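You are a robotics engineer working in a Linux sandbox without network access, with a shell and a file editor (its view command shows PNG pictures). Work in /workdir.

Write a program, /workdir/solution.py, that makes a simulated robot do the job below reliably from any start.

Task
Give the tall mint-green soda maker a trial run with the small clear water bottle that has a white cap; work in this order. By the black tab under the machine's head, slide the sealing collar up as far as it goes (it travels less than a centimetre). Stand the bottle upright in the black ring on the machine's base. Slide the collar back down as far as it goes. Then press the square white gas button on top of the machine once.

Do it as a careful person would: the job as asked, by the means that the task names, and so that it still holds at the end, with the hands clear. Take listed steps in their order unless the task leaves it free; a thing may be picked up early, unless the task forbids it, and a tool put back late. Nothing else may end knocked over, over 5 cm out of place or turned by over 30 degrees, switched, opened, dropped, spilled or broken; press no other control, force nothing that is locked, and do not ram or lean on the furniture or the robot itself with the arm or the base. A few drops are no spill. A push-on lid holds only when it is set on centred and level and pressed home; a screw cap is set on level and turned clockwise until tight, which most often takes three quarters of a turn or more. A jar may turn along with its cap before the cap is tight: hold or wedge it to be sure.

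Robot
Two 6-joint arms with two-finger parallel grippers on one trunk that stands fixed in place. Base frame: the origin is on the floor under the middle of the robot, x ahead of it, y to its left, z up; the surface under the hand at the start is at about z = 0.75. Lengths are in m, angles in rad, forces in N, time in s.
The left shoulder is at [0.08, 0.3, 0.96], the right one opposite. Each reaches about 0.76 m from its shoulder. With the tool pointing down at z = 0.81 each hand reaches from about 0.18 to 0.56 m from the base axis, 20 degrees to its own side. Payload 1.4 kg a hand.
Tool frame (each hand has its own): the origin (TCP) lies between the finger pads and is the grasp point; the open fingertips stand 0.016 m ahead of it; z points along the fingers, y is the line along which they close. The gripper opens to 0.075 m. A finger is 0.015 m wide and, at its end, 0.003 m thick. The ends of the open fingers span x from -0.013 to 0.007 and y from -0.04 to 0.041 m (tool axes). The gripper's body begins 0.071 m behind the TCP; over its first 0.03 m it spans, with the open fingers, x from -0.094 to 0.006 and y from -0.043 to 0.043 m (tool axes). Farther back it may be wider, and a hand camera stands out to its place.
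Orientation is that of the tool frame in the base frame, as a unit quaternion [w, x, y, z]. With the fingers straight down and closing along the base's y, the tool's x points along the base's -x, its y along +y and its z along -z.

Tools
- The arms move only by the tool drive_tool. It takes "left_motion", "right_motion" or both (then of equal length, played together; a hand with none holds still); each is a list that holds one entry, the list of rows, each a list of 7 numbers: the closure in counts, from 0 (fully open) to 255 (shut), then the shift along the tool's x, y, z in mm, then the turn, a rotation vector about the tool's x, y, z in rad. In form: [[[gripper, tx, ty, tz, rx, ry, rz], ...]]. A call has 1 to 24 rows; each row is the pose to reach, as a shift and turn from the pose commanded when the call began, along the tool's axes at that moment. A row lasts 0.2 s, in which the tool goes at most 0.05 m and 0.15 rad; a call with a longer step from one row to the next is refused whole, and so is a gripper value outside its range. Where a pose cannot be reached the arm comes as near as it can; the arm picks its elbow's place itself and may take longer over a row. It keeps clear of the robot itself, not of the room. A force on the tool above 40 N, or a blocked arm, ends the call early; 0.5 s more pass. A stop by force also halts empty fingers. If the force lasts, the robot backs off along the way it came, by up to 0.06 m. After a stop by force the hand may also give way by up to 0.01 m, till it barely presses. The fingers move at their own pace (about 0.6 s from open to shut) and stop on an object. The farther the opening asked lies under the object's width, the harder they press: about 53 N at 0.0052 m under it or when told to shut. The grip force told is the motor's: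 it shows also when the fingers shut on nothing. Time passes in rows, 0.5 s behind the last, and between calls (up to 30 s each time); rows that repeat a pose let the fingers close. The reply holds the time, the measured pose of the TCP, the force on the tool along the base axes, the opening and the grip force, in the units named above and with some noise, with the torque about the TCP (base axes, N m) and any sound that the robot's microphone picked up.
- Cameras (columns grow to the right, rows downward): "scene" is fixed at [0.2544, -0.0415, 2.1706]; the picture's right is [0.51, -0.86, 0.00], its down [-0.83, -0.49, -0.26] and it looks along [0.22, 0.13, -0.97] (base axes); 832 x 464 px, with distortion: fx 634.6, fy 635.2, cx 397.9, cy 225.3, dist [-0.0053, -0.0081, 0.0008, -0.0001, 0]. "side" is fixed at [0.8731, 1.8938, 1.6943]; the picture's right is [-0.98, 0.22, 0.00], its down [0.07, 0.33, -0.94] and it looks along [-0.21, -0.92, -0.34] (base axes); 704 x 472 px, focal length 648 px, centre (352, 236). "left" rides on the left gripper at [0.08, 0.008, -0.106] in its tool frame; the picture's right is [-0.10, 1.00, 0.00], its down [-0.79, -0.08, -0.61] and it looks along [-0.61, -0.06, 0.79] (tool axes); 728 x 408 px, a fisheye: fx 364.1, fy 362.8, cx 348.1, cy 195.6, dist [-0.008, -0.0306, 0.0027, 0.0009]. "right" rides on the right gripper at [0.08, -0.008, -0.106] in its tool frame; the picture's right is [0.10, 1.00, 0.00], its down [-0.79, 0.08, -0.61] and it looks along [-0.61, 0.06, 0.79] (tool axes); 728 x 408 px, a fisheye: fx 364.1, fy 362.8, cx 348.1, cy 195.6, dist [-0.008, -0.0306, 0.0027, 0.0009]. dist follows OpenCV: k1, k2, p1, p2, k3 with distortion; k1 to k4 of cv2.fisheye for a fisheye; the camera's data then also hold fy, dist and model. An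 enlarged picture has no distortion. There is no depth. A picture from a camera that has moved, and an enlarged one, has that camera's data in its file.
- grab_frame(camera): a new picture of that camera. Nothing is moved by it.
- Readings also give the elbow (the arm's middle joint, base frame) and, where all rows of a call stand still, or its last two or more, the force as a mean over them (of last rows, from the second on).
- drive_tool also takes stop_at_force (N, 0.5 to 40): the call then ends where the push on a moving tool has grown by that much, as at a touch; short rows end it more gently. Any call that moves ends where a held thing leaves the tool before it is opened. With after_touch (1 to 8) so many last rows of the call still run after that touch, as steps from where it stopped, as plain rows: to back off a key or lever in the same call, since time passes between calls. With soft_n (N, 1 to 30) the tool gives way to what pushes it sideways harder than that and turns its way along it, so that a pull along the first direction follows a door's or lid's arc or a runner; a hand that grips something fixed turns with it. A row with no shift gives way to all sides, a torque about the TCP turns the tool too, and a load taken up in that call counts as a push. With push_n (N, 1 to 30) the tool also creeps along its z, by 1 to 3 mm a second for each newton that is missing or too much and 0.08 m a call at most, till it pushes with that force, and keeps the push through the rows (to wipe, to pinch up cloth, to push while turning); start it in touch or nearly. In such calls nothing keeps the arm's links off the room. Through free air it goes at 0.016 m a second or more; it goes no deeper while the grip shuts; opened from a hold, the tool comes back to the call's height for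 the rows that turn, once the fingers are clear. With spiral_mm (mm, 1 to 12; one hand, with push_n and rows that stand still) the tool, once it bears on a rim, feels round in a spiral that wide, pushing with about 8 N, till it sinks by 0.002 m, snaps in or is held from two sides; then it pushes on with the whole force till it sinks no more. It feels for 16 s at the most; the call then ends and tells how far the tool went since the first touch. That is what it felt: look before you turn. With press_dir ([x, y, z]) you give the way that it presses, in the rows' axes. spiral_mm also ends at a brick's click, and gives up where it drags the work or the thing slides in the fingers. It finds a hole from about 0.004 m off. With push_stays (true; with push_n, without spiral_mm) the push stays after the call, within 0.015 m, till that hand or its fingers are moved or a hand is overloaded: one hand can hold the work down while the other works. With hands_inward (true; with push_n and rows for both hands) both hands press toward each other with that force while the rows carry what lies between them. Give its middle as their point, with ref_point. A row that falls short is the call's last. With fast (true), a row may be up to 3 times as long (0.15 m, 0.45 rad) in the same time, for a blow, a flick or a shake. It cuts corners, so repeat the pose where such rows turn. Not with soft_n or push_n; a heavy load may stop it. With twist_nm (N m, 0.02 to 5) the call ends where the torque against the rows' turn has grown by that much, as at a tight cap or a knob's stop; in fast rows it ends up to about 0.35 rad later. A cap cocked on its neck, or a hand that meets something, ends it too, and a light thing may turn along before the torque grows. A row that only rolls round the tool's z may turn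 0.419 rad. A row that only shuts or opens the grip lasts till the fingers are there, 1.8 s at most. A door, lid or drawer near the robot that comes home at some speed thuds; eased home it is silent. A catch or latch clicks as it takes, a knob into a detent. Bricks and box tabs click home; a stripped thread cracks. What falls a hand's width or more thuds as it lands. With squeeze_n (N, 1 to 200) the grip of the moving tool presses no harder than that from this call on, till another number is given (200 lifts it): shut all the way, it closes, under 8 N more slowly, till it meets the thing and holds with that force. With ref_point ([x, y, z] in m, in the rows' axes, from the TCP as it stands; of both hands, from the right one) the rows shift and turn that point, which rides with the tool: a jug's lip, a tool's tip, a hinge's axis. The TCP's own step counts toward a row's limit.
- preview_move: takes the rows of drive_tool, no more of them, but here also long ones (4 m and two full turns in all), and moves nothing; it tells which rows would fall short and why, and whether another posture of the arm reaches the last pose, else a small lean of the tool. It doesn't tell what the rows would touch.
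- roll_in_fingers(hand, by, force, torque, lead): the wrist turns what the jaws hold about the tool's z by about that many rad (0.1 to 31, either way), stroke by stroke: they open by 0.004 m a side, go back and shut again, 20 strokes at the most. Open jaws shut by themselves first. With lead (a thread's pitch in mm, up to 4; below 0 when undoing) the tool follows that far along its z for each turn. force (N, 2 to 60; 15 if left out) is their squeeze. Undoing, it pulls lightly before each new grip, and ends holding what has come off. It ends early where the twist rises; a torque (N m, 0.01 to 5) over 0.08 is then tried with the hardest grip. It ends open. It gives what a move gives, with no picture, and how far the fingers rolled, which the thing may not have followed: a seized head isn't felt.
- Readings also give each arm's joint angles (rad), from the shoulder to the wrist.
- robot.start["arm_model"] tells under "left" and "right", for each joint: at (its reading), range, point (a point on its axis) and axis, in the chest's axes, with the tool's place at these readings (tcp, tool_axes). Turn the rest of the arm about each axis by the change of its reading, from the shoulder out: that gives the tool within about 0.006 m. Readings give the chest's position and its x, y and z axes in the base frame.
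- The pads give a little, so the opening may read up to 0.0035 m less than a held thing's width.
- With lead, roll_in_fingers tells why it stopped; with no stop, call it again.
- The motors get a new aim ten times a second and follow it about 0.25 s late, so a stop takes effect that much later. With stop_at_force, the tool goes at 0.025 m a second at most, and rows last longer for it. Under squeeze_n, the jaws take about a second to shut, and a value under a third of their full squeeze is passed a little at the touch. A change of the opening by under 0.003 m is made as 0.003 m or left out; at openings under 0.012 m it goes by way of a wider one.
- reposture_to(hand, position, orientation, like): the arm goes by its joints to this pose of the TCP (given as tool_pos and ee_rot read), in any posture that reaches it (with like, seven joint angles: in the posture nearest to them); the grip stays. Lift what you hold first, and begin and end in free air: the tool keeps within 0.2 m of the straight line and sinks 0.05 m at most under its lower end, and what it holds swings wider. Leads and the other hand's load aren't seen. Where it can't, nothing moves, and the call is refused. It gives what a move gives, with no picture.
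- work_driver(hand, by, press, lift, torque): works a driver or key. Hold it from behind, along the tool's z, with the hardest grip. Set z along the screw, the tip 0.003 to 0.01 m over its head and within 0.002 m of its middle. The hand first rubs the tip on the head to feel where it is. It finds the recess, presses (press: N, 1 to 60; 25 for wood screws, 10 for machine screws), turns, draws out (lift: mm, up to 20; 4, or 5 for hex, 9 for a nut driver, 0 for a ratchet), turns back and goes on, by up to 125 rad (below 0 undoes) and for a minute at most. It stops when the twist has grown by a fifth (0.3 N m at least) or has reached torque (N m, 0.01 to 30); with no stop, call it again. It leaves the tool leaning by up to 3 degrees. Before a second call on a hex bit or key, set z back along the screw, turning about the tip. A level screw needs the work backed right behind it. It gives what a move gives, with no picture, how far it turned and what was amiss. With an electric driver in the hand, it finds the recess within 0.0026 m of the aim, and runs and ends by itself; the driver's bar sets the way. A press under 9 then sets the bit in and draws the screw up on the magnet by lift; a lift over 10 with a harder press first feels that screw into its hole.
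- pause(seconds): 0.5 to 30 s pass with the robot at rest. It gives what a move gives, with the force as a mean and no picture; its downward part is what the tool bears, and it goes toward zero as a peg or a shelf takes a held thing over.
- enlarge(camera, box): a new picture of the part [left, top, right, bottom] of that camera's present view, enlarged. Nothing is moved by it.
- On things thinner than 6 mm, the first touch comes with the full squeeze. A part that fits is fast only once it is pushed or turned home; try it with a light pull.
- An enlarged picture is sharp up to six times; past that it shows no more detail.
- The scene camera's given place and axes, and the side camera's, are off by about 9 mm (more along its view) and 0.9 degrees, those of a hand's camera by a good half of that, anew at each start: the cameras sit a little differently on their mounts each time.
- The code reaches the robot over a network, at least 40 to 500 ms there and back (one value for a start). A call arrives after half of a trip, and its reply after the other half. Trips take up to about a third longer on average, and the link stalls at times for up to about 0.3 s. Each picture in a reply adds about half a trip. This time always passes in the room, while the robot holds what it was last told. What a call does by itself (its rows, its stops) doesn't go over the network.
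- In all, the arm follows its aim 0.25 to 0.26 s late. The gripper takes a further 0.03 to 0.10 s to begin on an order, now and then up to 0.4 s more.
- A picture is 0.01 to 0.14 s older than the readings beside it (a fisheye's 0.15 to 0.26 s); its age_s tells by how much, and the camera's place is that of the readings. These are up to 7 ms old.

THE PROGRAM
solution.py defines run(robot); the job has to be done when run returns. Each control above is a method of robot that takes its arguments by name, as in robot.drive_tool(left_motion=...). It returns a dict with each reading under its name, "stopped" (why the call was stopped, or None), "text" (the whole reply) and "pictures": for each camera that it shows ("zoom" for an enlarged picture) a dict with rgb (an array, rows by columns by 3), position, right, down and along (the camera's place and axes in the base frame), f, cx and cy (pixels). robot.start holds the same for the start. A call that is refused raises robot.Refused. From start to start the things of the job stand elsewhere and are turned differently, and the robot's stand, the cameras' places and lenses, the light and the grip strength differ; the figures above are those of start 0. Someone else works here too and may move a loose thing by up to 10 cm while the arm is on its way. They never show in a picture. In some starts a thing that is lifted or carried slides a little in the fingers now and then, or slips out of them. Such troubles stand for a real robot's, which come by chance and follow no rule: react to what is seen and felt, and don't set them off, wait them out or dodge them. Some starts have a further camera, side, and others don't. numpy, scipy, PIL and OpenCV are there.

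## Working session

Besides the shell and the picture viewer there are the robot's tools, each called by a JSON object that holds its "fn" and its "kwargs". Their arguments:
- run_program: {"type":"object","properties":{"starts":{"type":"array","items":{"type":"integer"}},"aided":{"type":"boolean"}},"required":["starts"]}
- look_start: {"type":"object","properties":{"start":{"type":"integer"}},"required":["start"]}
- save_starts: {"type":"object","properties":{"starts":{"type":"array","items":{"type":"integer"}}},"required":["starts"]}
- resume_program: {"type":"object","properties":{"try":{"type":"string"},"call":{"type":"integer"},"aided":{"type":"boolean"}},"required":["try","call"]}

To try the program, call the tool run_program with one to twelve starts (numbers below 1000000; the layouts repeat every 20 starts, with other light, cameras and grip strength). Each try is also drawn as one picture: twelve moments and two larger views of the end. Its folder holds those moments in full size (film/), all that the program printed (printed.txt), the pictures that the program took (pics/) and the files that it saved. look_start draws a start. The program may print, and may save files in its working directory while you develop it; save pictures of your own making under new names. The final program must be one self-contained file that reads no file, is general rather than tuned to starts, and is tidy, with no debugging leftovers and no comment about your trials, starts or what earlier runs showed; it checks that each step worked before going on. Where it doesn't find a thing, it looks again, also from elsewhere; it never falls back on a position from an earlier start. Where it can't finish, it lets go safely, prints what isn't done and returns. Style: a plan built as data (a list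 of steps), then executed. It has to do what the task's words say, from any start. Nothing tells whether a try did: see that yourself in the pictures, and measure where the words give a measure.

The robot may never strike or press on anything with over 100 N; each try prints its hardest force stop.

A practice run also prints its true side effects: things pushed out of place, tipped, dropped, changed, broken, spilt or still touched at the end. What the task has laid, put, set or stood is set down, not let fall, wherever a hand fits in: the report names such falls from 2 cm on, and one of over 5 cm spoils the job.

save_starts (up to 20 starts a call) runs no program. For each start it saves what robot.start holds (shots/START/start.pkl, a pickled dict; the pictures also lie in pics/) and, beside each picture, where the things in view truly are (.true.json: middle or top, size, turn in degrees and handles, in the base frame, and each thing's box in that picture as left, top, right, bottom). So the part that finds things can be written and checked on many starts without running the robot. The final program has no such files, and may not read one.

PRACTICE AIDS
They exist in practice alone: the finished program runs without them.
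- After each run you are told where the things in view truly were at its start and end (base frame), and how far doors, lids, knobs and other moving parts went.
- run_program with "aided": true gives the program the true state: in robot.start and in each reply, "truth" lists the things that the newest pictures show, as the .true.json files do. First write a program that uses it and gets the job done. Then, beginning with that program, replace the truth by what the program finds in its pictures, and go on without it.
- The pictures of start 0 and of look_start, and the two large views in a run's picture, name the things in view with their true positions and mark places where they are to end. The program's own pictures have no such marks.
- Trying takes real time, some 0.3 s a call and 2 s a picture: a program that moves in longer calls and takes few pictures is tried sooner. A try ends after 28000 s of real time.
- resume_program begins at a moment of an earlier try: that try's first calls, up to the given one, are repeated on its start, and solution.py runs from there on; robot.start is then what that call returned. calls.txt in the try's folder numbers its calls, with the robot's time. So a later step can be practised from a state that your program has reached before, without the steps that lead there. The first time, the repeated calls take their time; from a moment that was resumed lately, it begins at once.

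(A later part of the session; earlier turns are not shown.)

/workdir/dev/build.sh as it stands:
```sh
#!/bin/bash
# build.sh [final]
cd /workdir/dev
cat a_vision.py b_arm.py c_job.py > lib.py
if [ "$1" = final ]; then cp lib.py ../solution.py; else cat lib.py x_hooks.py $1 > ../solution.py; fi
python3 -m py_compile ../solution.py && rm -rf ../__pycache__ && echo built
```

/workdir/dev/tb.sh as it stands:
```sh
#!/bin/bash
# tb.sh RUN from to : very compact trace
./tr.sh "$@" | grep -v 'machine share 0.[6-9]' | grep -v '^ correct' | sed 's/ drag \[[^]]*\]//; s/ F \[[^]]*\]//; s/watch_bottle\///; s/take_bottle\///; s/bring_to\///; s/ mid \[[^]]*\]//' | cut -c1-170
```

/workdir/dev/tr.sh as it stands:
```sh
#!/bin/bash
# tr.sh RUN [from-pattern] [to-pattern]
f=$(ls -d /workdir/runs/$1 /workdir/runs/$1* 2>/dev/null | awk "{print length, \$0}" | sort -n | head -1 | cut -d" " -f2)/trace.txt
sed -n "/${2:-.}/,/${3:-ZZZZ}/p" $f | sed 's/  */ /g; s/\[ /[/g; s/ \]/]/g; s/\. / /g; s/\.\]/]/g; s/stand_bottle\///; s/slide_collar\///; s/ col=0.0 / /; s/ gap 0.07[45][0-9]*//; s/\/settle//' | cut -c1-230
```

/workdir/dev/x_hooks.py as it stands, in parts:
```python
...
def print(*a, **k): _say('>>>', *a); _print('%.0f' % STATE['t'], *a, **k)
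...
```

View /workdir/runs/020_start107/film.png

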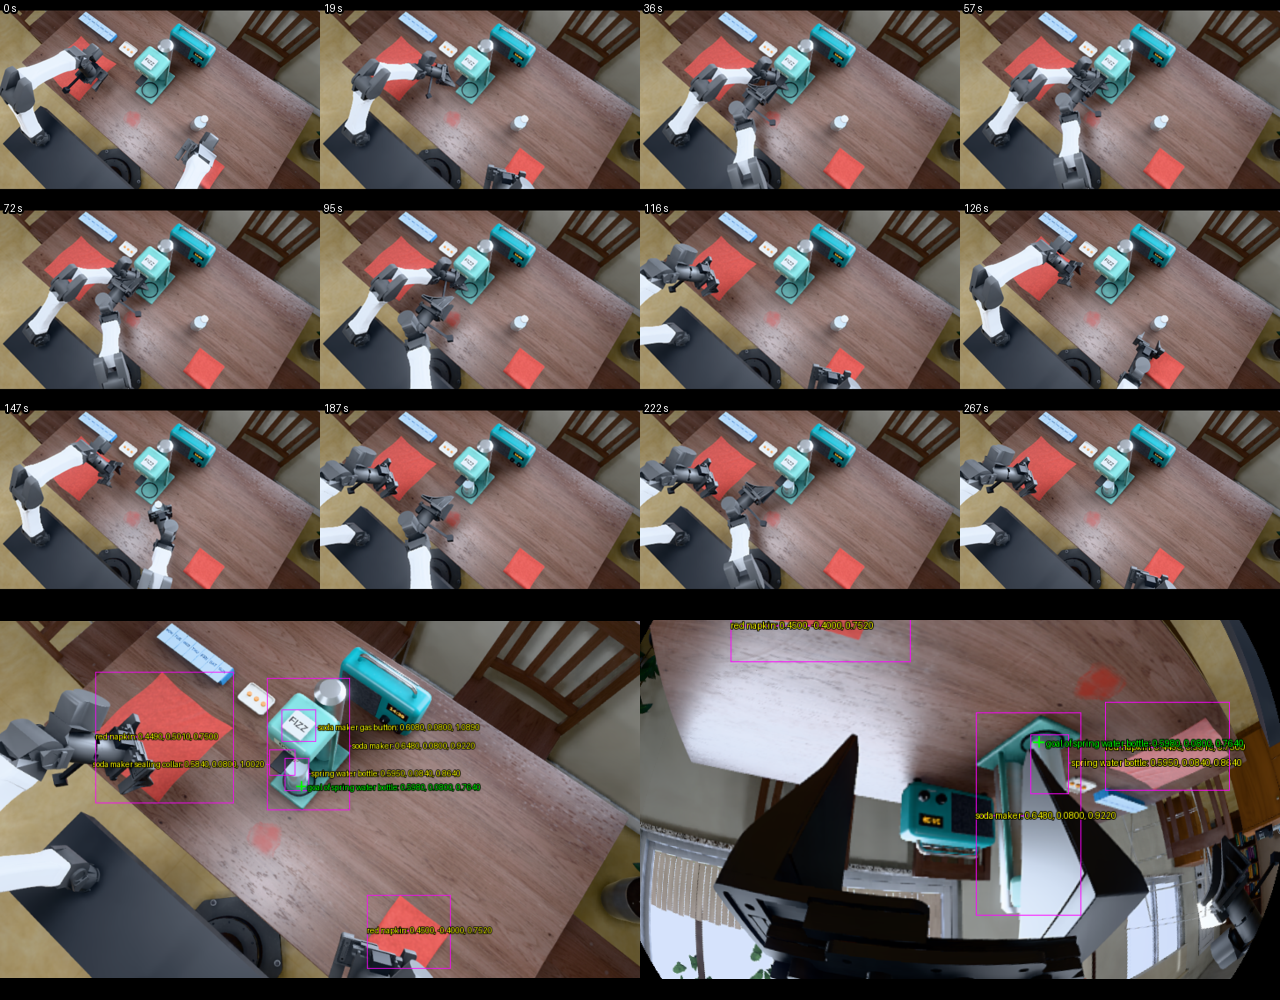

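```bash
cd /workdir/dev && cat b_arm.py
```

```text
# ---------------------------------------------------------------- arms

class Trouble(Exception):
    """A step did not go as it should."""


class Joints:
    """An arm's chain of soft joints, from the robot's model of it."""

    STIFFNESS = np.array([80.0, 80.0, 80.0, 10.0, 10.0, 10.0])
    STRAIGHT_ELBOW = 0.26

    def __init__(self, start, side):
        model, chest = start["arm_model"][side], pose_of(start["chest position"])
        chest[:3, :3] = np.transpose(start["chest axes"])
        used = np.ptp(model["range"], axis=1) > 0
        self.home, self.limits = np.array(model["at"])[used], np.array(model["range"])[used]
        self.limits[2, 0] = self.STRAIGHT_ELBOW
        self.points = carry(chest, model["point"])[used]
        self.axes = unit(np.array(model["axis"])[used]) @ chest[:3, :3].T
        tool = pose_of(model["tcp"])
        tool[:3, :3] = Rotation.from_matrix(np.transpose(model["tool_axes"])).as_matrix()
        self.tool = chest @ tool

    def forward(self, angles):
        """The tool's pose at some angles, and its shift and turn for a turn of each joint."""
        motion, points, axes = np.eye(4), [], []
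        for point, axis, turn in zip(self.points, self.axes, angles - self.home):
            points.append(carry(motion, point))
            axes.append(motion[:3, :3] @ axis)
            motion = motion @ about(point, axis * turn)
        pose = motion @ self.tool
        return pose, np.hstack([np.cross(axes, pose[:3, 3] - points), axes]).T

    def solve(self, target):
        """The angles that bring the tool nearest to a pose, and by how much it misses."""
        angles, weights = self.home, np.repeat([1.0, 0.2], 3)
        for _ in range(30):
            pose, slope = self.forward(angles)
            miss = np.r_[target[:3, 3] - pose[:3, 3], turn_of(target @ inverse(pose))] * weights
            if np.linalg.norm(miss) < 2e-5:
                return angles, 0.0
            slope = slope * weights[:, None]
            step = np.linalg.solve(slope.T @ slope + 1e-5 * np.eye(6), slope.T @ miss)
            angles = np.clip(angles + step * min(1, 0.5 / np.abs(step).max()), *self.limits.T)
        return angles, np.linalg.norm(miss)

    def angles(self, target):
        return self.solve(target)[0]

    def margin(self, target):
        """How far the joints stay from their limits at a pose; below 0 if it is out of reach."""
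        angles, miss = self.solve(target)
        return -miss or np.minimum(angles - self.limits[:, 0], self.limits[:, 1] - angles).min()

    def bend(self, angles, load):
        """How far each joint gives when the tool pushes up with so many newtons."""
        return load * self.forward(angles)[1][2] / self.STIFFNESS

    def turned(self, pose, turns, load=0.0):
        """A pose with its joints turned on by some angles, and by what a load bends them."""
        angles = self.angles(pose)
        return self.forward(angles + turns + self.bend(angles, load))[0] @ inverse(self.forward(angles)[0]) @ pose


class Arm:
    """One arm.

    error holds what the pictures tell of its readings: six joint offsets and a shift.
    load is the upward force that the tool is to exert.
    exits lists the (gap, pose) pairs by which the hand can leave the place where it is, on its way to rest.
    """

    ERROR_SPREAD = np.array([0.01, 0.012, 0.012, 0.04, 0.04, 0.07, 0.012, 0.012, 0.004])
    ERROR_DRIFT = np.array([0.003, 0.005, 0.005, 0.012, 0.008, 0.012, 0.002, 0.002, 0.002])

    def __init__(self, robot, side, team):
        self.robot, self.side, self.team = robot, side, team
        self.joints = Joints(robot.start, side)
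        outward = 1 if side == "left" else -1
        self.rest = facing((0.33, 0.3 * outward, 1.04), -rad(28) * outward, rad(58))
        self.read(robot.start)
        self.aim = self.braced = self.reading
        self.forget()
        self.friction = np.zeros(6)
        self.closure, self.load, self.clicks, self.exits = 0, 0.0, 0, []
        self.mount = self.given_mount = inverse(self.reading) @ View(robot.start["pictures"][side]).place
        self.mount_known = self.find_fingers(robot.start["pictures"][side])

    @property
    def pose(self):
        """The tool's true pose."""
        return pose_of(self.error[6:]) @ self.joints.turned(self.reading, self.error[:6])

    @property
    def place(self):
        return self.pose[:3, 3]

    def as_read(self, target):
        """What the readings would be at a true pose."""
        return self.joints.turned(pose_of(-self.error[6:]) @ target, -self.error[:6])

    def forget(self):
        """Drops what the pictures have told of the readings."""
        self.error, self.doubt = np.zeros(9), np.diag(self.ERROR_SPREAD ** 2)

    def call(self, control, **arguments):
        """Calls one of the robot's controls, and counts the clicks that are heard."""
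        reply = getattr(self.robot, control)(**arguments)
        self.clicks += any(line.startswith("heard") and "click" in line for line in reply["text"].splitlines())
        return reply

    def read(self, reply):
        w, x, y, z = reply[self.side + "_ee_rot"]
        self.reading = pose_of(reply[self.side + "_tool_pos"], Rotation.from_quat([x, y, z, w]).as_rotvec())
        self.gap = reply[self.side + "_finger_gap"]

    def find_fingers(self, picture):
        """Tells from the open fingers in a picture how the camera sits on the hand."""
        view = View(picture)
        view.place = self.given_mount
        fit = Fitter([view], fingers_outline, np.eye(4), view.eye, rad(0.4), 0.004).best()
        if fit.share > 0.55:
            self.mount = inverse(fit.pose) @ self.given_mount
        return fit.share > 0.55

    def look(self):
        """A new picture from the hand's camera, with the hand itself blocked out."""
        picture = self.call("grab_frame", camera=self.side)["pictures"][self.side]
        if not self.mount_known and self.gap > FULL_GAP - 0.001:
            self.mount_known = self.find_fingers(picture)
        view = View(picture)
        self.reading = view.place @ inverse(self.given_mount)
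        pose = self.pose
        view.place = pose @ self.mount
        for side in (1, -1):
            face, back = finger_corners(side, self.gap)
            root = [(x, side * (self.gap / 2 + y), -0.07) for x in (0.006, -0.09) for y in (0, 0.025)]
            view.block(carry(pose, face + back + root))
        view.block(carry(pose, [(x, y, -0.066) for x in (0.004, -0.094) for y in (-0.05, 0.05)]))
        return view

    def correct(self, motion, view):
        """Takes in that the hand, and the view from it, truly lie so much off."""
        truly, doubt = motion @ self.pose, self.doubt + np.diag(self.ERROR_DRIFT ** 2)
        slope = np.hstack([self.joints.forward(self.joints.angles(self.reading))[1], np.eye(6, 3)])
        gain = doubt @ slope.T @ inverse(slope @ doubt @ slope.T + 1e-8 * np.eye(6))
        for _ in range(3):
            turn, shift = way(self.pose, truly)
            self.error = self.error + gain @ np.r_[shift, turn]
        self.doubt = doubt - gain @ slope @ doubt
        view.place = motion @ view.place

    def rows(self, commands):
        """The motion argument of a control, for some commanded poses."""
        steps = [inverse(self.aim) @ command for command in commands]
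        rows = [[self.closure, *(1000 * step[:3, 3]).tolist(), *turn_of(step).tolist()] for step in steps]
        return {self.side + "_motion": [rows]}

    def follows(self, commands):
        return "would fall short" not in self.call("preview_move", **self.rows(commands))["text"]

    def reaches(self, *targets):
        """Whether the arm could pass through true poses, clear of the rest of the robot."""
        return self.follows([self.as_read(target) for target in targets])

    def margin(self, *targets):
        return min(self.joints.margin(self.as_read(target)) for target in targets)

    def play(self, commands, **options):
        """Sends one row for each command, if the arm can follow them all."""
        for first in range(0, len(commands), 24):
            part = commands[first:first + 24]
            if not self.follows(part):
                raise Trouble(f"the {self.side} arm can't reach there")
            reply = self.call("drive_tool", **self.rows(part), **options)
            self.aim = part[-1]
            for arm in self.team:
                arm.read(reply)
            if reply["stopped"] or "out of reach" in reply["text"]:
                for arm in self.team:
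                    arm.stay()
                raise Trouble(f"the {self.side} arm was stopped on its way ({reply['stopped']})")

    def stay(self):
        """Sets the command, which a stop has changed, to the pose that the tool has now."""
        self.aim, self.load = self.reading, 0.0
        x, y, z, w = Rotation.from_matrix(self.aim[:3, :3]).as_quat().tolist()
        try:
            self.read(self.call("reposture_to", hand=self.side, position=self.aim[:3, 3].tolist(),
                                orientation=[w, x, y, z]))
        except self.robot.Refused:
            print(f"The {self.side} arm goes on from where it stopped.")

    def steer(self, aims, step=0.03, rest=1, **options):
        """Commands a way through the aims, at so many metres a row, and rests at its end."""
        commands = [self.aim]
        for aim in aims:
            start = commands[-1]
            turn, shift = way(start, aim)
            rows = int(max(np.linalg.norm(shift) / step, np.linalg.norm(turn) / min(4 * step, 0.12))) + 1
            commands += [moved(start, turn * k, shift * k) for k in np.arange(1, rows + 1) / rows]
        self.play(commands[1:] + commands[-1:] * rest, **options)

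    def travel(self, *targets, step=0.03):
        """Moves through true poses, to within the joints' friction."""
        before = self.joints.angles(self.reading)
        self.steer([self.joints.turned(self.as_read(target), 0, self.load) for target in targets], step)
        self.note_friction(before)

    def drag(self):
        """How far each joint trails its command, beyond what the load bends it."""
        angles = self.joints.angles(self.reading)
        return self.joints.angles(self.aim) - angles - self.joints.bend(angles, self.load)

    def note_friction(self, before):
        """Learns each joint's friction from how far it trails after a move."""
        drag = np.minimum(np.abs(self.drag()), 0.032)
        turned = np.abs(self.joints.angles(self.reading) - before) > 0.003
        self.friction = np.maximum(np.where(turned, (self.friction + drag) / 2, self.friction), drag)

    def nudge(self, target, step=0.012):
        """Moves to a true pose nearby, leading each joint by its friction."""
        goal, before = self.as_read(target), self.joints.angles(self.reading)
        lack, drag = self.joints.angles(goal) - before, self.drag()
        ways = np.sign(lack)
        drag = np.where(np.abs(lack) < 0.0015, drag, ways * np.maximum(ways * drag, 0.7 * self.friction))
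        self.steer([self.joints.turned(goal, np.clip(drag, -0.1, 0.1), self.load)], step)
        self.note_friction(before)

    def close_in(self, target, tolerance, step=0.012):
        """Nudges toward a true pose, until the tool is there or something holds it off."""
        for nudges in range(6):
            turn, shift = map(np.linalg.norm, way(self.pose, target))
            if shift < tolerance and turn < 6 * tolerance or nudges > 1 and shift > 0.012:
                return
            self.nudge(target, step)

    def settle(self, target, tolerance):
        """Brings the tool to a true pose nearby."""
        self.close_in(target, tolerance)
        if np.linalg.norm(target[:3, 3] - self.place) > tolerance + 0.006:
            raise Trouble(f"the {self.side} hand doesn't get to its place")

    def grip(self, gap, rest=3, **options):
        closure = int(round(255 * (1 - gap / FULL_GAP)))
        if closure != self.closure:
            self.closure = closure
            self.steer([], rest=rest, **options)

    def brace(self):
        """Takes the present pose as the one from which the tool pushes."""
        self.braced = self.reading

    def push(self, load):
        """Leads the soft joints so that the braced tool pushes up (or down) with so many newtons."""
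        loads = np.linspace(self.load, load, int(abs(load - self.load) / 1.6) + 2)[1:]
        self.steer([self.joints.turned(self.braced, 0, each) for each in loads], rest=2)
        self.load = load

    def ease(self):
        """Takes off the push, where the tool has got to."""
        if self.load:
            self.brace()
            self.push(0.0)

    def back_out(self):
        """Lets go and takes the next exit."""
        gap, pose = self.exits.pop(0)
        self.ease()
        self.grip(gap)
        if np.linalg.norm(pose[:3, 3] - self.place) < 0.1:
            self.nudge(pose)
        else:
            self.travel(pose)

    def leave(self):
        """Follows the exits and comes to rest, with the fingers open."""
        while self.exits:
            self.back_out()
        self.ease()
        if np.linalg.norm(self.rest[:3, 3] - self.place) > 0.03:
            self.travel(self.rest)
        self.grip(FULL_GAP)
```

```bash
cd /workdir/dev && cp ../solution.py final_020.py && ./build.sh
```

```text
built
```

{"fn": "run_program", "kwargs": {"starts": [105,107], "aided": true}}

```text
start 105: the program ran to its end; ended at 253 s after 256 calls; force stops 0; side effects: none; picture: runs/021_start105/film.png
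truly, at the start (base frame, m): soda maker sealing collar middle [0.536, 0.13, 1.002], slid to 0.0075 (shut 0.0, open 0.008); spring water bottle middle [0.477, -0.158, 0.85], turned -59.0 degrees; soda maker stand top [0.55, 0.13, 0.764], turned -90.0 degrees; soda maker gas button middle [0.56, 0.13, 1.088], slid to -0.0 (shut 0.0, open 0.004); red napkin middle [0.4, -0.35, 0.752], its own corners [[0.476, -0.427, 0.751], [0.477, -0.42, 0.752], [0.471, -0.422, 0.753], [0.47, -0.423, 0.754]], 26% lying open; red napkin middle [0.399, 0.551, 0.75], its own corners [[0.555, 0.393, 0.751], [0.557, 0.694, 0.755], [0.253, 0.703, 0.751], [0.251, 0.401, 0.751]], 100% lying open; soda maker middle [0.6, 0.13, 0.922], turned -90.0 degrees; chewable vitamin tablet middle [0.67, 0.372, 0.757], turned 90.0 degrees; chewable vitamin tablet middle [0.67, 0.4, 0.757], turned 90.0 degrees; little tablet dish middle [0.67, 0.4, 0.756], turned 90.0 degrees; chewable vitamin tablet middle [0.67, 0.428, 0.757], turned 90.0 degrees; sunday pill box lid middle [0.663, 0.536, 0.778], turned to -0.0 degrees (shut 0.0, open 110.0); saturday pill box lid middle [0.663, 0.574, 0.778], turned to -0.0 degrees (shut 0.0, open 110.0); friday pill box lid middle [0.663, 0.612, 0.778], turned to -0.0 degrees (shut 0.0, open 110.0)
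truly, at the end (base frame, m): soda maker sealing collar middle [0.536, 0.13, 1.002], slid to 0.0075 (shut 0.0, open 0.008); spring water bottle middle [0.549, 0.133, 0.864], turned -40.0 degrees; soda maker stand top [0.55, 0.13, 0.764], turned -90.0 degrees; soda maker gas button middle [0.56, 0.13, 1.089], slid to -0.0 (shut 0.0, open 0.004); red napkin middle [0.4, -0.35, 0.752], its own corners [[0.476, -0.427, 0.751], [0.477, -0.42, 0.752], [0.471, -0.422, 0.753], [0.47, -0.423, 0.754]], 26% lying open; soda maker middle [0.6, 0.13, 0.922], turned -90.0 degrees; red napkin middle [0.399, 0.551, 0.75], its own corners [[0.555, 0.393, 0.751], [0.557, 0.694, 0.755], [0.253, 0.703, 0.751], [0.251, 0.401, 0.751]], 100% lying open; chewable vitamin tablet middle [0.67, 0.372, 0.757], turned 90.0 degrees
truly, parts that move: soda maker sealing collar slides from 0 (shut) to 8 (open) mm: 7.5 at the start, -0 to 7.5 on the way, 7.5 at the end; soda maker gas button slides from 0 (shut) to 4 (open) mm: -0 at the start, -0 to 4 on the way, -0 at the end; sunday pill box lid turns from 0 (shut) to 110 (open) degrees: -0 at the start, -0 to -0 on the way, -0 at the end; saturday pill box lid turns from 0 (shut) to 110 (open) degrees: -0 at the start, -0 to -0 on the way, -0 at the end; friday pill box lid turns from 0 (shut) to 110 (open) degrees: -0 at the start, -0 to -0 on the way, -0 at the end; thursday pill box lid turns from 0 (shut) to 110 (open) degrees: -0 at the start, -0 to -0 on the way, -0 at the end; radio volume knob turns from 0 (shut) to 270 (open) degrees: 0 at the start, 0 to 0 on the way, 0 at the end; radio tuning knob turns from 0 (shut) to 270 (open) degrees: 0 at the start, 0 to 0 on the way, 0 at the end
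7 Done: find the soda maker
94 Done: slide the collar up
172 Done: stand the bottle in the ring
217 Done: slide the collar down
253 Done: press the gas button

start 107: the program ran to its end; ended at 246 s after 227 calls; force stops 0; side effects: none; picture: runs/021_start107/film.png
truly, at the start (base frame, m): soda maker sealing collar middle [0.586, 0.08, 1.002], slid to 0.0075 (shut 0.0, open 0.008); spring water bottle middle [0.603, -0.239, 0.85], turned 20.0 degrees; soda maker stand top [0.6, 0.08, 0.764], turned -90.0 degrees; soda maker gas button middle [0.61, 0.08, 1.088], slid to -0.0 (shut 0.0, open 0.004); red napkin middle [0.45, -0.4, 0.752], its own corners [[0.526, -0.477, 0.751], [0.527, -0.47, 0.752], [0.521, -0.472, 0.753], [0.52, -0.473, 0.754]], 26% lying open; red napkin middle [0.449, 0.501, 0.75], its own corners [[0.605, 0.343, 0.751], [0.607, 0.644, 0.755], [0.303, 0.653, 0.751], [0.301, 0.351, 0.751]], 100% lying open; chewable vitamin tablet middle [0.72, 0.322, 0.757], turned 90.0 degrees; chewable vitamin tablet middle [0.72, 0.35, 0.757], turned 90.0 degrees; little tablet dish middle [0.72, 0.35, 0.756], turned 90.0 degrees; chewable vitamin tablet middle [0.72, 0.378, 0.757], turned 90.0 degrees; soda maker middle [0.65, 0.08, 0.922], turned -90.0 degrees; sunday pill box lid middle [0.713, 0.486, 0.778], turned to -0.0 degrees (shut 0.0, open 110.0); saturday pill box lid middle [0.713, 0.524, 0.778], turned to -0.0 degrees (shut 0.0, open 110.0); friday pill box lid middle [0.713, 0.562, 0.778], turned to -0.0 degrees (shut 0.0, open 110.0); thursday pill box lid middle [0.713, 0.6, 0.778], turned to -0.0 degrees (shut 0.0, open 110.0)
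truly, at the end (base frame, m): soda maker sealing collar middle [0.586, 0.08, 1.002], slid to 0.0075 (shut 0.0, open 0.008); spring water bottle middle [0.598, 0.082, 0.864], turned 72.0 degrees; soda maker stand top [0.6, 0.08, 0.764], turned -90.0 degrees; soda maker gas button middle [0.61, 0.08, 1.089], slid to -0.0 (shut 0.0, open 0.004); red napkin middle [0.45, -0.4, 0.752], its own corners [[0.526, -0.477, 0.751], [0.527, -0.47, 0.752], [0.521, -0.472, 0.753], [0.52, -0.473, 0.754]], 26% lying open; red napkin middle [0.449, 0.501, 0.75], its own corners [[0.605, 0.343, 0.751], [0.607, 0.644, 0.755], [0.303, 0.653, 0.751], [0.301, 0.351, 0.751]], 100% lying open; soda maker middle [0.65, 0.08, 0.922], turned -90.0 degrees
truly, parts that move: soda maker sealing collar slides from 0 (shut) to 8 (open) mm: 7.5 at the start, -0 to 7.5 on the way, 7.5 at the end; soda maker gas button slides from 0 (shut) to 4 (open) mm: -0 at the start, -0 to 4 on the way, -0 at the end; sunday pill box lid turns from 0 (shut) to 110 (open) degrees: -0 at the start, -0 to -0 on the way, -0 at the end; saturday pill box lid turns from 0 (shut) to 110 (open) degrees: -0 at the start, -0 to -0 on the way, -0 at the end; friday pill box lid turns from 0 (shut) to 110 (open) degrees: -0 at the start, -0 to -0 on the way, -0 at the end; thursday pill box lid turns from 0 (shut) to 110 (open) degrees: -0 at the start, -0 to -0 on the way, -0 at the end; radio volume knob turns from 0 (shut) to 270 (open) degrees: 0 at the start, 0 to 0 on the way, 0 at the end; radio tuning knob turns from 0 (shut) to 270 (open) degrees: 0 at the start, 0 to 0 on the way, 0 at the end
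7 Done: find the soda maker
92 Done: slide the collar up
162 Done: stand the bottle in the ring
210 Done: slide the collar down
246 Done: press the gas button
```

```bash
cd /workdir/dev && for s in 105 107; do echo == $s; ./tb.sh 021_start$s | grep -n "push\|click\|collar\|!!" | cut -c1-170 | head -60; done; cat x_hooks.py | head -98
```

```text
== 105
11:#19 24 l hold_base push [-7.8 20.7 10.6] load -5.0 rise -1.4 gap 0.0 col=7.5 B=[-73 -288 -14]/0
22: collar 0.1 col=7.5 B=[-73 -288 -14]/0
23:#36 35 r slide_collar grip [-114 -14.4 248.2] gap 0.034 col=7.5 B=[-73 -288 -14]/0
24:#38 36 r slide_collar nudge [-98.1 -12.5 231] miss [-0.1 -0.2 -8.1] 1.4 gap 0.034 col=7.5 B=[-73 -288 -14]/0
25:#40 38 r slide_collar nudge [-98.3 -11.8 237.4] miss [-0.3 0.5 -1.7] 0.1 gap 0.034 col=7.5 B=[-73 -288 -14]/0
26:#42 40 r slide_collar nudge [-59.8 -0.8 240] miss [0.2 -0.8 1] 0.1 gap 0.034 col=7.5 B=[-73 -288 -14]/0
27:#44 42 r slide_collar grip [-59.6 -1 240] gap 0.0056 col=7.5 B=[-73 -288 -14]/0
28:#46 44 r push_home push [-59.4 -1 241.7] load 3.0 rise 1.7 gap 0.0056 col=7.5 B=[-73 -288 -14]/0
29:#48 45 r push_home push [-59.5 -0.7 243] load 5.0 rise 3.0 gap 0.0056 col=7.5 B=[-73 -288 -14]/0
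30:#50 47 r push_home push [-59.4 -0.9 243.9] load 7.0 rise 3.9 gap 0.0056 col=7.4 B=[-73 -288 -14]/0
31:#52 48 r push_home push [-60 -0.5 245.1] load 9.0 rise 5.1 gap 0.0056 col=7.4 B=[-73 -288 -14]/0
32:#54 50 r push_home push [-59.8 -0.4 246.2] load 11.0 rise 6.2 gap 0.0056 col=7.3 B=[-73 -288 -14]/0
33:#56 52 l push_home push [-7.8 21.3 9.8] load -7.0 rise -2.2 gap 0.0 col=7.3 B=[-73 -288 -14]/0
34:#58 53 r push_home push [-59.7 -0.6 247.6] load 13.0 rise 7.6 gap 0.0056 col=7.2 B=[-73 -288 -14]/0
35:#60 55 l push_home push [-8.4 21.4 9] load -9.0 rise -3.0 gap 0.0 col=7.2 B=[-73 -288 -14]/0
36:#62 57 r push_home push [-59.4 -0.4 248.3] load 15.0 rise 8.3 gap 0.0056 col=7.0 B=[-73 -288 -14]/0
37:#64 58 l push_home push [-8.5 21.8 8.5] load -11.0 rise -3.5 gap 0.0 col=7.0 B=[-73 -288 -14]/0
38: !! drive_tool ['heard: click']
39:#66 60 r push_home push [-59.9 -0.3 255.9] load 17.0 rise 15.9 gap 0.0056 col=-0.0 B=[-73 -288 -14]/0
40:#68 62 l push_home push [-9 21.6 8] load -13.0 rise -4.0 gap 0.0 col=-0.0 B=[-73 -288 -14]/0
41:#70 63 r push_home push [-59.5 -0.4 257] load 19.0 rise 17.0 gap 0.0056 col=-0.0 B=[-73 -288 -14]/0
42:#72 67 r slide_collar push [-60.5 -0.1 248.4] load 0.0 rise -8.6 gap 0.0056 B=[-73 -288 -14]/0
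43:#74 69 r slide_collar grip [-60.2 -0.4 248.4] gap 0.0295 B=[-73 -288 -14]/0
44:#76 71 r slide_collar nudge [-112.7 -18.4 246.7] miss [0.1 -1.2 -1.7] 0.3 gap 0.0295 B=[-73 -288 -14]/0
45:#78 73 r slide_collar grip [-112.7 -18.2 248.4] B=[-73 -288 -14]/0
46: collar 7.7 B=[-73 -288 -14]/0
49:#85 82 l withdraw/leave push [-7.3 21.2 12.1] load 0.0 rise 4.2 gap 0.0 B=[-73 -288 -14]/0
55:>>> Done: slide the collar up
72:#125 120 r lift push [-72.7 -289.3 83.7] load 5.0 rise 2.0 gap 0.0587 B=[-73 -287 -14]/0
93:#163 157 r lower push [-2.7 3.9 103] load -1.0 rise -2.6 gap 0.0587 B=[-2 3 -0]/1
95:#166 159 r let_go/leave push [-2.5 3.7 103.4] load 0.0 rise 0.4 gap 0.0587 B=[-2 3 -0]/1
108: collar 7.4 B=[-1 2 -0]/0
109:#189 183 r slide_collar grip [-120.4 -3 240.6] gap 0.0336 B=[-1 2 -0]/0
110:#191 184 r slide_collar nudge [-101 -0.9 247.1] miss [-1 1.2 0.7] 0.3 gap 0.0336 B=[-1 2 -0]/0
111:#193 186 r slide_collar nudge [-59.3 1.8 246] miss [0.7 1.8 -0.4] 0.4 gap 0.0336 B=[-1 2 -0]/0
112:#195 188 r slide_collar grip [-58.6 2.2 246.7] gap 0.0056 col=0.4 B=[-1 3 -0]/0
113:#197 190 r push_home push [-60.3 3.7 246] load -3.0 rise -0.7 gap 0.0056 col=0.4 B=[-1 3 -0]/0
114:#199 192 r push_home push [-59.1 2.6 245.3] load -5.0 rise -1.4 gap 0.0056 col=0.4 B=[-1 3 -0]/0
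115:#201 193 r push_home push [-59.4 2.8 244.2] load -7.0 rise -2.5 gap 0.0056 col=0.4 B=[-1 3 -0]/0
116:#203 195 r push_home push [-59 3 243.2] load -9.0 rise -3.5 gap 0.0056 col=0.4 B=[-1 3 -0]/0
117:#205 197 r push_home push [-59.3 3.1 242.2] load -11.0 rise -4.5 gap 0.0056 col=0.5 B=[-1 3 -0]/0
118:#207 198 r push_home push [-59.4 3.4 241.1] load -13.0 rise -5.6 gap 0.0056 col=0.5 B=[-1 3 -0]/0
119: !! drive_tool ['heard: click']
120:#209 200 r push_home push [-59.3 3.6 233.2] load -15.0 rise -13.4 gap 0.0056 col=7.5 B=[-1 3 -0]/0
121:#211 202 r push_home push [-59.4 3.6 232] load -17.0 rise -14.6 gap 0.0056 col=7.5 B=[-1 3 -0]/0
122:#213 205 r slide_collar push [-60.1 3.5 239.5] load 0.0 rise 7.4 gap 0.0056 col=7.5 B=[-1 3 -0]/0
123:#215 207 r slide_collar grip [-59.9 3.5 239.1] gap 0.0295 col=7.5 B=[-1 3 -0]/0
124:#217 209 r slide_collar nudge [-116.3 -0.6 237] miss [-1.3 -1.2 -2.6] 0.5 gap 0.0295 col=7.5 B=[-1 3 -0]/0
125:#219 211 r slide_collar grip [-116.8 -0.9 238.8] col=7.5 B=[-1 3 -0]/0
126: collar -0.2 col=7.5 B=[-1 3 -0]/0
129:>>> Done: slide the collar down
136:#240 236 l press_button/push_home push [-7.9 7.5 331.6] load -3.0 rise -7.2 gap 0.0 col=7.5 btn=1.6 B=[-1 3 -0]/0
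137: !! drive_tool ['heard: click']
138:#242 237 l press_button/push_home push [-7.9 8.2 329.1] load -5.0 rise -9.7 gap 0.0 col=7.5 btn=3.3 B=[-1 3 -0]/0
139:#244 239 l press_button/push_home push [-8.2 7.9 327.7] load -7.0 rise -11.1 gap 0.0 col=7.5 btn=4.0 B=[-1 3 -0]/0
140:#246 241 l press_button push [-8.2 8.6 327.1] load -9.0 rise -11.7 gap 0.0 col=7.5 btn=4.0 B=[-1 3 -0]/0
141:#248 243 l withdraw/leave push [-6.6 7.8 333] load 0.0 rise 6.0 gap 0.0 col=7.5 btn=0.8 B=[-1 3 -0]/0
== 107
10:#19 26 l hold_base push [-7.6 20.4 10] load -5.0 rise -1.4 gap 0.0 col=7.5 B=[3 -319 -14]/0
16: collar -0.2 col=7.5 B=[3 -319 -14]/0
17:#31 36 r slide_collar grip [-119.6 -2 242.3] gap 0.0345 col=7.5 B=[3 -319 -14]/0
18:#33 37 r slide_collar nudge [-99.9 -3.5 239] miss [0.1 -1.4 0.2] 0.5 gap 0.0345 col=7.5 B=[3 -319 -14]/0
19:#35 39 r slide_collar nudge [-59.4 0.5 238.1] miss [0.6 0.5 -0.7] 0.4 gap 0.0345 col=7.5 B=[3 -319 -14]/0
20:#37 42 r slide_collar grip [-58.6 1.5 239.6] gap 0.0057 col=7.3 B=[3 -319 -14]/0
21:#39 44 r push_home push [-59.3 1.7 241.3] load 3.0 rise 1.8 gap 0.0057 col=7.3 B=[3 -319 -14]/0
22:#41 46 r push_home push [-59.1 1.4 241.9] load 5.0 rise 2.4 gap 0.0057 col=7.3 B=[3 -319 -14]/0
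23:#43 48 r push_home push [-59.2 1.3 242.9] load 7.0 rise 3.4 gap 0.0057 col=7.3 B=[3 -319 -14]/0
24:#45 49 r push_home push [-59.1 1 243.5] load 9.0 rise 4.0 gap 0.0057 col=7.2 B=[3 -319 -14]/0
25:#47 51 r push_home push [-59.1 0.6 244.2] load 11.0 rise 4.7 gap 0.0057 col=7.2 B=[3 -319 -14]/0
26:#49 53 l push_home push [-8.1 20.6 9.3] load -7.0 rise -2.1 gap 0.0 col=7.1 B=[3 -319 -14]/0
27:#51 54 r push_home push [-59 0.2 245] load 13.0 rise 5.5 gap 0.0057 col=7.1 B=[3 -319 -14]/0
28:#53 56 l push_home push [-8.2 20.9 8.5] load -9.0 rise -2.9 gap 0.0 col=7.0 B=[3 -319 -14]/0
29: !! drive_tool ['heard: click']
30:#55 58 r push_home push [-59.1 -0 252.4] load 15.0 rise 13.0 gap 0.0057 col=-0.0 B=[3 -319 -14]/0
31:#57 60 l push_home push [-8.8 20.6 8.1] load -11.0 rise -3.3 gap 0.0 col=-0.0 B=[3 -319 -14]/0
32:#59 62 r push_home push [-59.2 -0.4 253] load 17.0 rise 13.6 gap 0.0057 col=-0.0 B=[3 -319 -14]/0
33:#61 65 r slide_collar push [-59.6 1.7 247.6] load 0.0 rise -5.5 gap 0.0057 col=-0.0 B=[3 -319 -14]/0
34:#63 67 r slide_collar grip [-59.5 1.4 248] gap 0.0297 B=[3 -319 -14]/0
35:#65 69 r slide_collar nudge [-114.1 -0.7 242.8] miss [0.4 0.3 -4.8] 0.3 gap 0.0297 B=[3 -319 -14]/0
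36:#67 71 r slide_collar grip [-115.2 -1.6 243.8] B=[3 -319 -14]/0
37: collar 7.5 B=[3 -319 -14]/0
40:#74 81 l withdraw/leave push [-7.6 19.8 11.6] load 0.0 rise 3.5 gap 0.0 B=[3 -319 -14]/0
46:>>> Done: slide the collar up
64:#116 121 r lift push [10.2 -322.5 83.3] load 5.0 rise 2.5 gap 0.0585 B=[3 -318 -14]/0
75:#139 146 r lower push [0.5 3.2 97.2] load -1.0 rise -2.2 gap 0.0585 B=[-2 2 -0]/0
77:#142 148 r let_go/leave push [0.5 3.4 97.5] load 0.0 rise 0.3 gap 0.0585 B=[-2 2 -0]/0
87: collar 7.0 B=[-2 2 -0]/0
88:#162 173 r slide_collar grip [-116 12.6 244.7] gap 0.0339 B=[-2 2 -0]/0
89:#164 174 r slide_collar nudge [-100.4 3.1 244.3] miss [-0.6 -1.1 -1.6] 0.4 gap 0.0339 B=[-2 2 -0]/0
90:#166 176 r slide_collar nudge [-59.9 0.2 248.5] miss [0.1 0.2 2.5] 0.5 gap 0.0339 B=[-2 2 -0]/0
91:#168 179 r slide_collar grip [-59.4 0.9 246.5] gap 0.0057 col=0.2 B=[-2 2 -0]/0
92:#170 181 r push_home push [-59.7 1.5 245.7] load -3.0 rise -0.8 gap 0.0057 col=0.2 B=[-2 2 -0]/0
93:#172 182 r push_home push [-59.6 1.9 245.4] load -5.0 rise -1.1 gap 0.0057 col=0.2 B=[-2 2 -0]/0
94:#174 184 r push_home push [-59.4 2.3 244.5] load -7.0 rise -2.0 gap 0.0057 col=0.2 B=[-2 2 -0]/0
95:#176 186 r push_home push [-59.5 2.4 243.9] load -9.0 rise -2.6 gap 0.0057 col=0.3 B=[-2 2 -0]/0
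96:#178 188 r push_home push [-59.5 2.9 242.8] load -11.0 rise -3.7 gap 0.0057 col=0.3 B=[-2 2 -0]/0
97:#180 189 r push_home push [-59.7 3.1 241.8] load -13.0 rise -4.7 gap 0.0057 col=0.4 B=[-2 2 -0]/0
98: !! drive_tool ['heard: click']
99:#182 191 r push_home push [-60 3.9 234.2] load -15.0 rise -12.3 gap 0.0057 col=7.5 B=[-2 2 -0]/0
100:#184 193 r push_home push [-59.8 3.9 233.2] load -17.0 rise -13.3 gap 0.0057 col=7.5 B=[-2 2 -0]/0
101:#186 196 r slide_collar push [-60.7 3 239.4] load 0.0 rise 6.2 gap 0.0057 col=7.5 B=[-2 2 -0]/0
102:#188 199 r slide_collar grip [-60.6 2.5 239.7] gap 0.0297 col=7.5 B=[-2 2 -0]/0
103:#190 201 r slide_collar nudge [-115.5 9.8 233.5] miss [-0.1 1.3 -5.9] 0.4 gap 0.0297 col=7.5 B=[-2 2 -0]/0
104:#192 203 r slide_collar grip [-116 8.7 236.6] col=7.5 B=[-2 2 -0]/0
105: collar -0.6 col=7.5 B=[-2 2 -0]/0
108:>>> Done: slide the collar down
114:#211 228 l press_button/push_home push [-7.2 9 331] load -3.0 rise -9.0 gap 0.0 col=7.5 btn=1.1 B=[-2 2 -0]/0
115: !! drive_tool ['heard: click']
116:#213 230 l press_button/push_home push [-7.2 9.4 328.4] load -5.0 rise -11.6 gap 0.0 col=7.5 btn=2.8 B=[-2 2 -0]/0
117:#215 232 l press_button/push_home push [-7.3 10 326.7] load -7.0 rise -13.3 gap 0.0 col=7.5 btn=4.0 B=[-2 2 -0]/0
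118:#217 233 l press_button push [-7.5 9 325.5] load -9.0 rise -14.5 gap 0.0 col=7.5 btn=4.0 B=[-2 2 -0]/0
119:#219 236 l withdraw/leave push [-6.3 8.2 332.6] load 0.0 rise 7.1 gap 0.0 col=7.5 btn=0.2 B=[-2 2 -0]/0


# ================================================================ development hooks
import pickle as _pk, sys as _sys, time as _time
np.set_printoptions(precision=4, suppress=True, linewidth=220)
LOG, LINES, TRUTH, STATE = [], [], {}, dict(t=0)
def _say(*a): LINES.append(' '.join(str(x) for x in a))
def _caller():
    f, names = _sys._getframe(2), []
    while f:
        if (f.f_code.co_name in vars(Job) and f.f_code.co_name != 'attempt') or f.f_code.co_name in ('nudge', 'travel', 'push', 'grip', 'leave'): names.append(f.f_code.co_name)
        f = f.f_back
    return '/'.join(names[:3][::-1])
def _truth():
    out = ''
    T = TRUTH
    if 'soda maker sealing collar' in T: out += ' col=%.1f' % (1000 * T['soda maker sealing collar']['now'])
    if 'soda maker gas button' in T and T['soda maker gas button']['now'] > 1e-4: out += ' btn=%.1f' % (1000 * T['soda maker gas button']['now'])
    if 'soda maker stand' in T:
        c = np.array(T['soda maker stand']['top']); out += ' M=%s' % c if np.abs(c - STATE.setdefault('M0', c)).max() > 0.0015 else ''
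        if 'spring water bottle' in T: b = T['spring water bottle']; out += ' B=%s/%s' % (((np.array(b['centre']) - c - Z * .1) * 1000).round(), b['tilt'])
    return out
class _Robot:
    def __init__(self, robot): self._r = robot; self.start = robot.start; self.Refused = robot.Refused; self._note(robot.start)
    def _note(self, r):
        if r.get('truth'): TRUTH.update({t['name']: t for t in r['truth']})
        if 'time_s' in r: STATE['t'] = r['time_s']
        if 'left_tool_pos' in r: STATE['reply'] = {k: v for k, v in r.items() if k != 'pictures'}
    def __getattr__(self, name):
        def call(**kw):
            r = getattr(self._r, name)(**kw); self._note(r); STATE['calls'] = STATE.get('calls', 0) + 1
            if name == 'preview_move' and 'would fall short' in r['text']: _say('   preview:', r['text'][:260].replace('\n', ' | '))
            if name not in ('preview_move', 'grab_frame', 'enlarge'):
                extra = [l for l in r['text'].split('\n') if not l.startswith(('left_', 'right_', 'chest', 'time_s', 'left joints', 'right joints', 'stops so far'))]
                if extra: _say('   !!', name, extra)
            return r
        return call
def _rel(p):
    M = STATE['job'].machine
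    return (carry(inverse(M), p) * 1000).round(1) if M is not None else p
def _wrap_move(name):
    plain = getattr(Arm, name)
    def f(self, *a, **k):
        calls = STATE.get('calls', 0)
        try: return plain(self, *a, **k)
        finally:
          if STATE.get('calls', 0) > calls:
            r = STATE['reply']; miss = ''
            if name in ('nudge', 'travel'):
                t, s = way(a[-1] if name == 'travel' else a[0], self.pose); miss = 'miss %s %.1f' % ((s * 1000).round(1), np.degrees(np.linalg.norm(t)))
                miss += ' drag %s' % (self.drag() * 1000).round().astype(int)
            elif name == 'push': miss = 'load %.1f rise %.1f' % (a[0], 1000 * (self.reading[2, 3] - self.braced[2, 3]))
            _say('#%d' % STATE.get('calls', 0), '%.0f' % STATE['t'], self.side[0], _caller(), name, _rel(self.place), miss, 'F', np.array(r[self.side + '_contact_force']).round(), 'gap', self.gap, _truth())
    setattr(Arm, name, f)
for _n in ('nudge', 'travel', 'push', 'grip'): _wrap_move(_n)
def _keep(view, tag):
    view.log = dict(tag=tag, rgb=view.rgb, place=view.place.copy(), place0=view.place.copy(), focal=view.focal, centre=view.centre, fisheye=view.fisheye, dist=view.dist, clear=view.clear, items=[], truth=dict(TRUTH), machine=STATE['job'].machine, fits=[])
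    LOG.append(view.log); return view
_look = Arm.look
def _look2(self):
    v = _keep(_look(self), self.side[0] + ' ' + _caller()); v.log['tool'] = self.pose; v.log['gap'] = self.gap; v.log['hands'] = [a.pose for a in self.team]; v.log['reading'] = self.reading.copy(); return v
Arm.look = _look2
_scene = Job.scene_view
def _scene2(self):
    v = _keep(_scene(self), 'scene'); v.log['hands'] = [a.pose for a in self.arms]; return v
Job.scene_view = _scene2
_correct = Arm.correct
def _correct2(self, motion, view):
    before = self.place
    _correct(self, motion, view); view.log['place'] = view.place.copy(); view.log['tool'] = self.pose
    view.log['items'] = [(o, motion @ p) for o, p in view.log['items']]
    _say('      correct', ((self.place - before) * 1000).round(1), np.degrees(turn_of(motion)).round(1), '-> err', np.degrees(self.error[:6]).round(1), (self.error[6:] * 1000).round(1))
Arm.correct = _correct2
_best = Fitter.best
def _best2(self):
    f = _best(self); v = self.views[0]
    if hasattr(v, 'log'):
        name = self.outline.__name__ if self.outline.__name__ != 'outline' else 'machine_outline'
        v.log['items'] = [i for i in v.log['items'] if i[0] != name] + [(name, f.pose)]
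        v.log['fits'].append(dict(outline=name, guess=self.guess, pivot=self.pivot, spread=self.spread, place=v.place.copy(), pose=f.pose, share=f.share))
        more = ''
        if self.outline is bottle_outline: more = 'mid %s foot %s lean %.1f %s' % (_rel(carry(f.pose, Z * .1) - Z * .1), _rel(f.pose[:3, 3]), np.degrees(lean_of(f.pose)), _truth())
        _say('    view', len(LOG) - 1, v.log['tag'], name[:-8], 'share %.2f hits %.0f' % (f.share, f.hits), more)
    return f
Fitter.best = _best2
_mc = Job.measure_collar
def _mc2(self, view):
    _mc(self, view); view.log['items'].append(('collar_outline', self.machine @ pose_of(Z * self.collar_height))); _say('      collar %.1f' % (1000 * self.collar_height), _truth())
Job.measure_collar = _mc2
_fb = Job.find_bottle
def _fb2(self):
    del _FITS[:]
    try: _fb(self); _say('      found bottle', _rel(self.bottle[:3, 3]), _truth())
    finally: _say('      candidates', [(round(float(a.share), 2), round(float(b.share), 2)) for a, b in zip(_FITS[::2], _FITS[1::2])])
Job.find_bottle = _fb2
_fs, _FITS = fit_standing, []
def fit_standing(view, guess):
    f = _fs(view, guess); _FITS.append(f); return f
```

```bash
cd /workdir && cat > solution.py <<'E'
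def run(robot):
    s = robot.start
    print([l for l in s["text"].split("\n") if not l.startswith(("left_", "chest", "right_joint", "right_elbow", "right_ee", "right_ft"))])
    r = robot.grab_frame(camera="right")
    for t in r.get("truth", []):
        if "collar" in t["name"] or "stand" in t["name"]:
            print(t["name"], t.get("now"), t.get("top"), t.get("tilt"))
E
sed -n 28,100p runs/020_start105/calls.txt | grep -v preview | tr '\n' ';'
```

```text
33 31.7 s drive_tool;34 31.9 s grab_frame;36 33.8 s drive_tool;38 35.3 s drive_tool;40 37.2 s drive_tool;42 39.6 s drive_tool;44 41.3 s drive_tool;46 43.0 s drive_tool;48 44.7 s drive_tool;50 46.3 s drive_tool;52 48.0 s drive_tool;54 49.6 s drive_tool;56 51.3 s drive_tool;58 52.9 s drive_tool;60 54.6 s drive_tool;62 56.2 s drive_tool;64 57.9 s drive_tool;66 59.5 s drive_tool;68 61.2 s drive_tool;70 62.8 s drive_tool;72 64.5 s drive_tool;74 66.1 s drive_tool;76 67.7 s drive_tool;78 69.4 s drive_tool;80 71.0 s drive_tool;82 72.7 s drive_tool;84 74.3 s drive_tool;86 76.0 s drive_tool;88 78.1 s drive_tool;89 79.0 s reposture_to;90 79.9 s reposture_to;92 81.6 s drive_tool;94 83.6 s drive_tool;96 85.5 s drive_tool;97 85.6 s grab_frame;99 88.4 s drive_tool;
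```

{"fn": "resume_program", "kwargs": {"try": "020_start107", "call": 51, "aided": true}}

```text
start 107: the program ran to its end; ended at 54 s after 1 calls; force stops 0; side effects: soda maker is still touched; soda maker collar is still touched; picture: runs/022_start107/film.png
truly, at the start (base frame, m): soda maker sealing collar middle [0.586, 0.08, 1.002], slid to 0.0075 (shut 0.0, open 0.008); spring water bottle middle [0.603, -0.239, 0.85], turned 20.0 degrees; soda maker stand top [0.6, 0.08, 0.764], turned -90.0 degrees; soda maker gas button middle [0.61, 0.08, 1.088], slid to -0.0 (shut 0.0, open 0.004); red napkin middle [0.45, -0.4, 0.752], its own corners [[0.526, -0.477, 0.751], [0.527, -0.47, 0.752], [0.521, -0.472, 0.753], [0.52, -0.473, 0.754]], 26% lying open; red napkin middle [0.449, 0.501, 0.75], its own corners [[0.605, 0.343, 0.751], [0.607, 0.644, 0.755], [0.303, 0.653, 0.751], [0.301, 0.351, 0.751]], 100% lying open; chewable vitamin tablet middle [0.72, 0.322, 0.757], turned 90.0 degrees; chewable vitamin tablet middle [0.72, 0.35, 0.757], turned 90.0 degrees; little tablet dish middle [0.72, 0.35, 0.756], turned 90.0 degrees; chewable vitamin tablet middle [0.72, 0.378, 0.757], turned 90.0 degrees; soda maker middle [0.65, 0.08, 0.922], turned -90.0 degrees; sunday pill box lid middle [0.713, 0.486, 0.778], turned to -0.0 degrees (shut 0.0, open 110.0); saturday pill box lid middle [0.713, 0.524, 0.778], turned to -0.0 degrees (shut 0.0, open 110.0); friday pill box lid middle [0.713, 0.562, 0.778], turned to -0.0 degrees (shut 0.0, open 110.0); thursday pill box lid middle [0.713, 0.6, 0.778], turned to -0.0 degrees (shut 0.0, open 110.0)
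truly, at the end (base frame, m): soda maker sealing collar middle [0.586, 0.08, 1.003], slid to 0.0071 (shut 0.0, open 0.008); spring water bottle middle [0.603, -0.239, 0.85], turned 20.0 degrees; soda maker stand top [0.6, 0.08, 0.764], turned -90.0 degrees; soda maker gas button middle [0.61, 0.08, 1.089], slid to -0.0 (shut 0.0, open 0.004); soda maker middle [0.65, 0.08, 0.922], turned -90.0 degrees; chewable vitamin tablet middle [0.72, 0.322, 0.757], turned 90.0 degrees; chewable vitamin tablet middle [0.72, 0.35, 0.757], turned 90.0 degrees; little tablet dish middle [0.72, 0.35, 0.756], turned 90.0 degrees; chewable vitamin tablet middle [0.72, 0.378, 0.757], turned 90.0 degrees; radio volume knob middle [0.881, -0.002, 0.806], turned to 0.0 degrees (shut 0.0, open 270.0); radio tuning knob middle [0.881, -0.049, 0.806], turned to 0.0 degrees (shut 0.0, open 270.0); radio middle [0.932, 0.05, 0.846], turned -90.0 degrees; sunday pill box lid middle [0.713, 0.486, 0.778], turned to -0.0 degrees (shut 0.0, open 110.0); red napkin middle [0.449, 0.501, 0.75], its own corners [[0.605, 0.343, 0.751], [0.607, 0.644, 0.755], [0.303, 0.653, 0.751], [0.301, 0.351, 0.751]], 100% lying open; saturday pill box lid middle [0.713, 0.524, 0.778], turned to -0.0 degrees (shut 0.0, open 110.0)
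truly, parts that move: soda maker sealing collar slides from 0 (shut) to 8 (open) mm: 7.5 at the start, 7.1 to 7.5 on the way, 7.1 at the end; soda maker gas button slides from 0 (shut) to 4 (open) mm: -0 at the start, -0 to -0 on the way, -0 at the end; sunday pill box lid turns from 0 (shut) to 110 (open) degrees: -0 at the start, -0 to -0 on the way, -0 at the end; saturday pill box lid turns from 0 (shut) to 110 (open) degrees: -0 at the start, -0 to -0 on the way, -0 at the end; friday pill box lid turns from 0 (shut) to 110 (open) degrees: -0 at the start, -0 to -0 on the way, -0 at the end; thursday pill box lid turns from 0 (shut) to 110 (open) degrees: -0 at the start, -0 to -0 on the way, -0 at the end; radio volume knob turns from 0 (shut) to 270 (open) degrees: 0 at the start, 0 to 0 on the way, 0 at the end; radio tuning knob turns from 0 (shut) to 270 (open) degrees: 0 at the start, 0 to 0 on the way, 0 at the end
['time_s: 53.2', 'right_tool_pos: [0.5451, 0.0793, 1.0115]', 'right_contact_force: [0.7, 1.1, -11.2]', 'right_mean force: [2.06, 2.72, -12.77]', 'right_finger_gap: 0.0057', 'right_gripper_force: 56.5', "right joints allow a turn about the tool's z of: [3.491, -0.349]"]
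soda maker sealing collar 0.0071 None None
soda maker stand None [0.6, 0.08, 0.764] None
```

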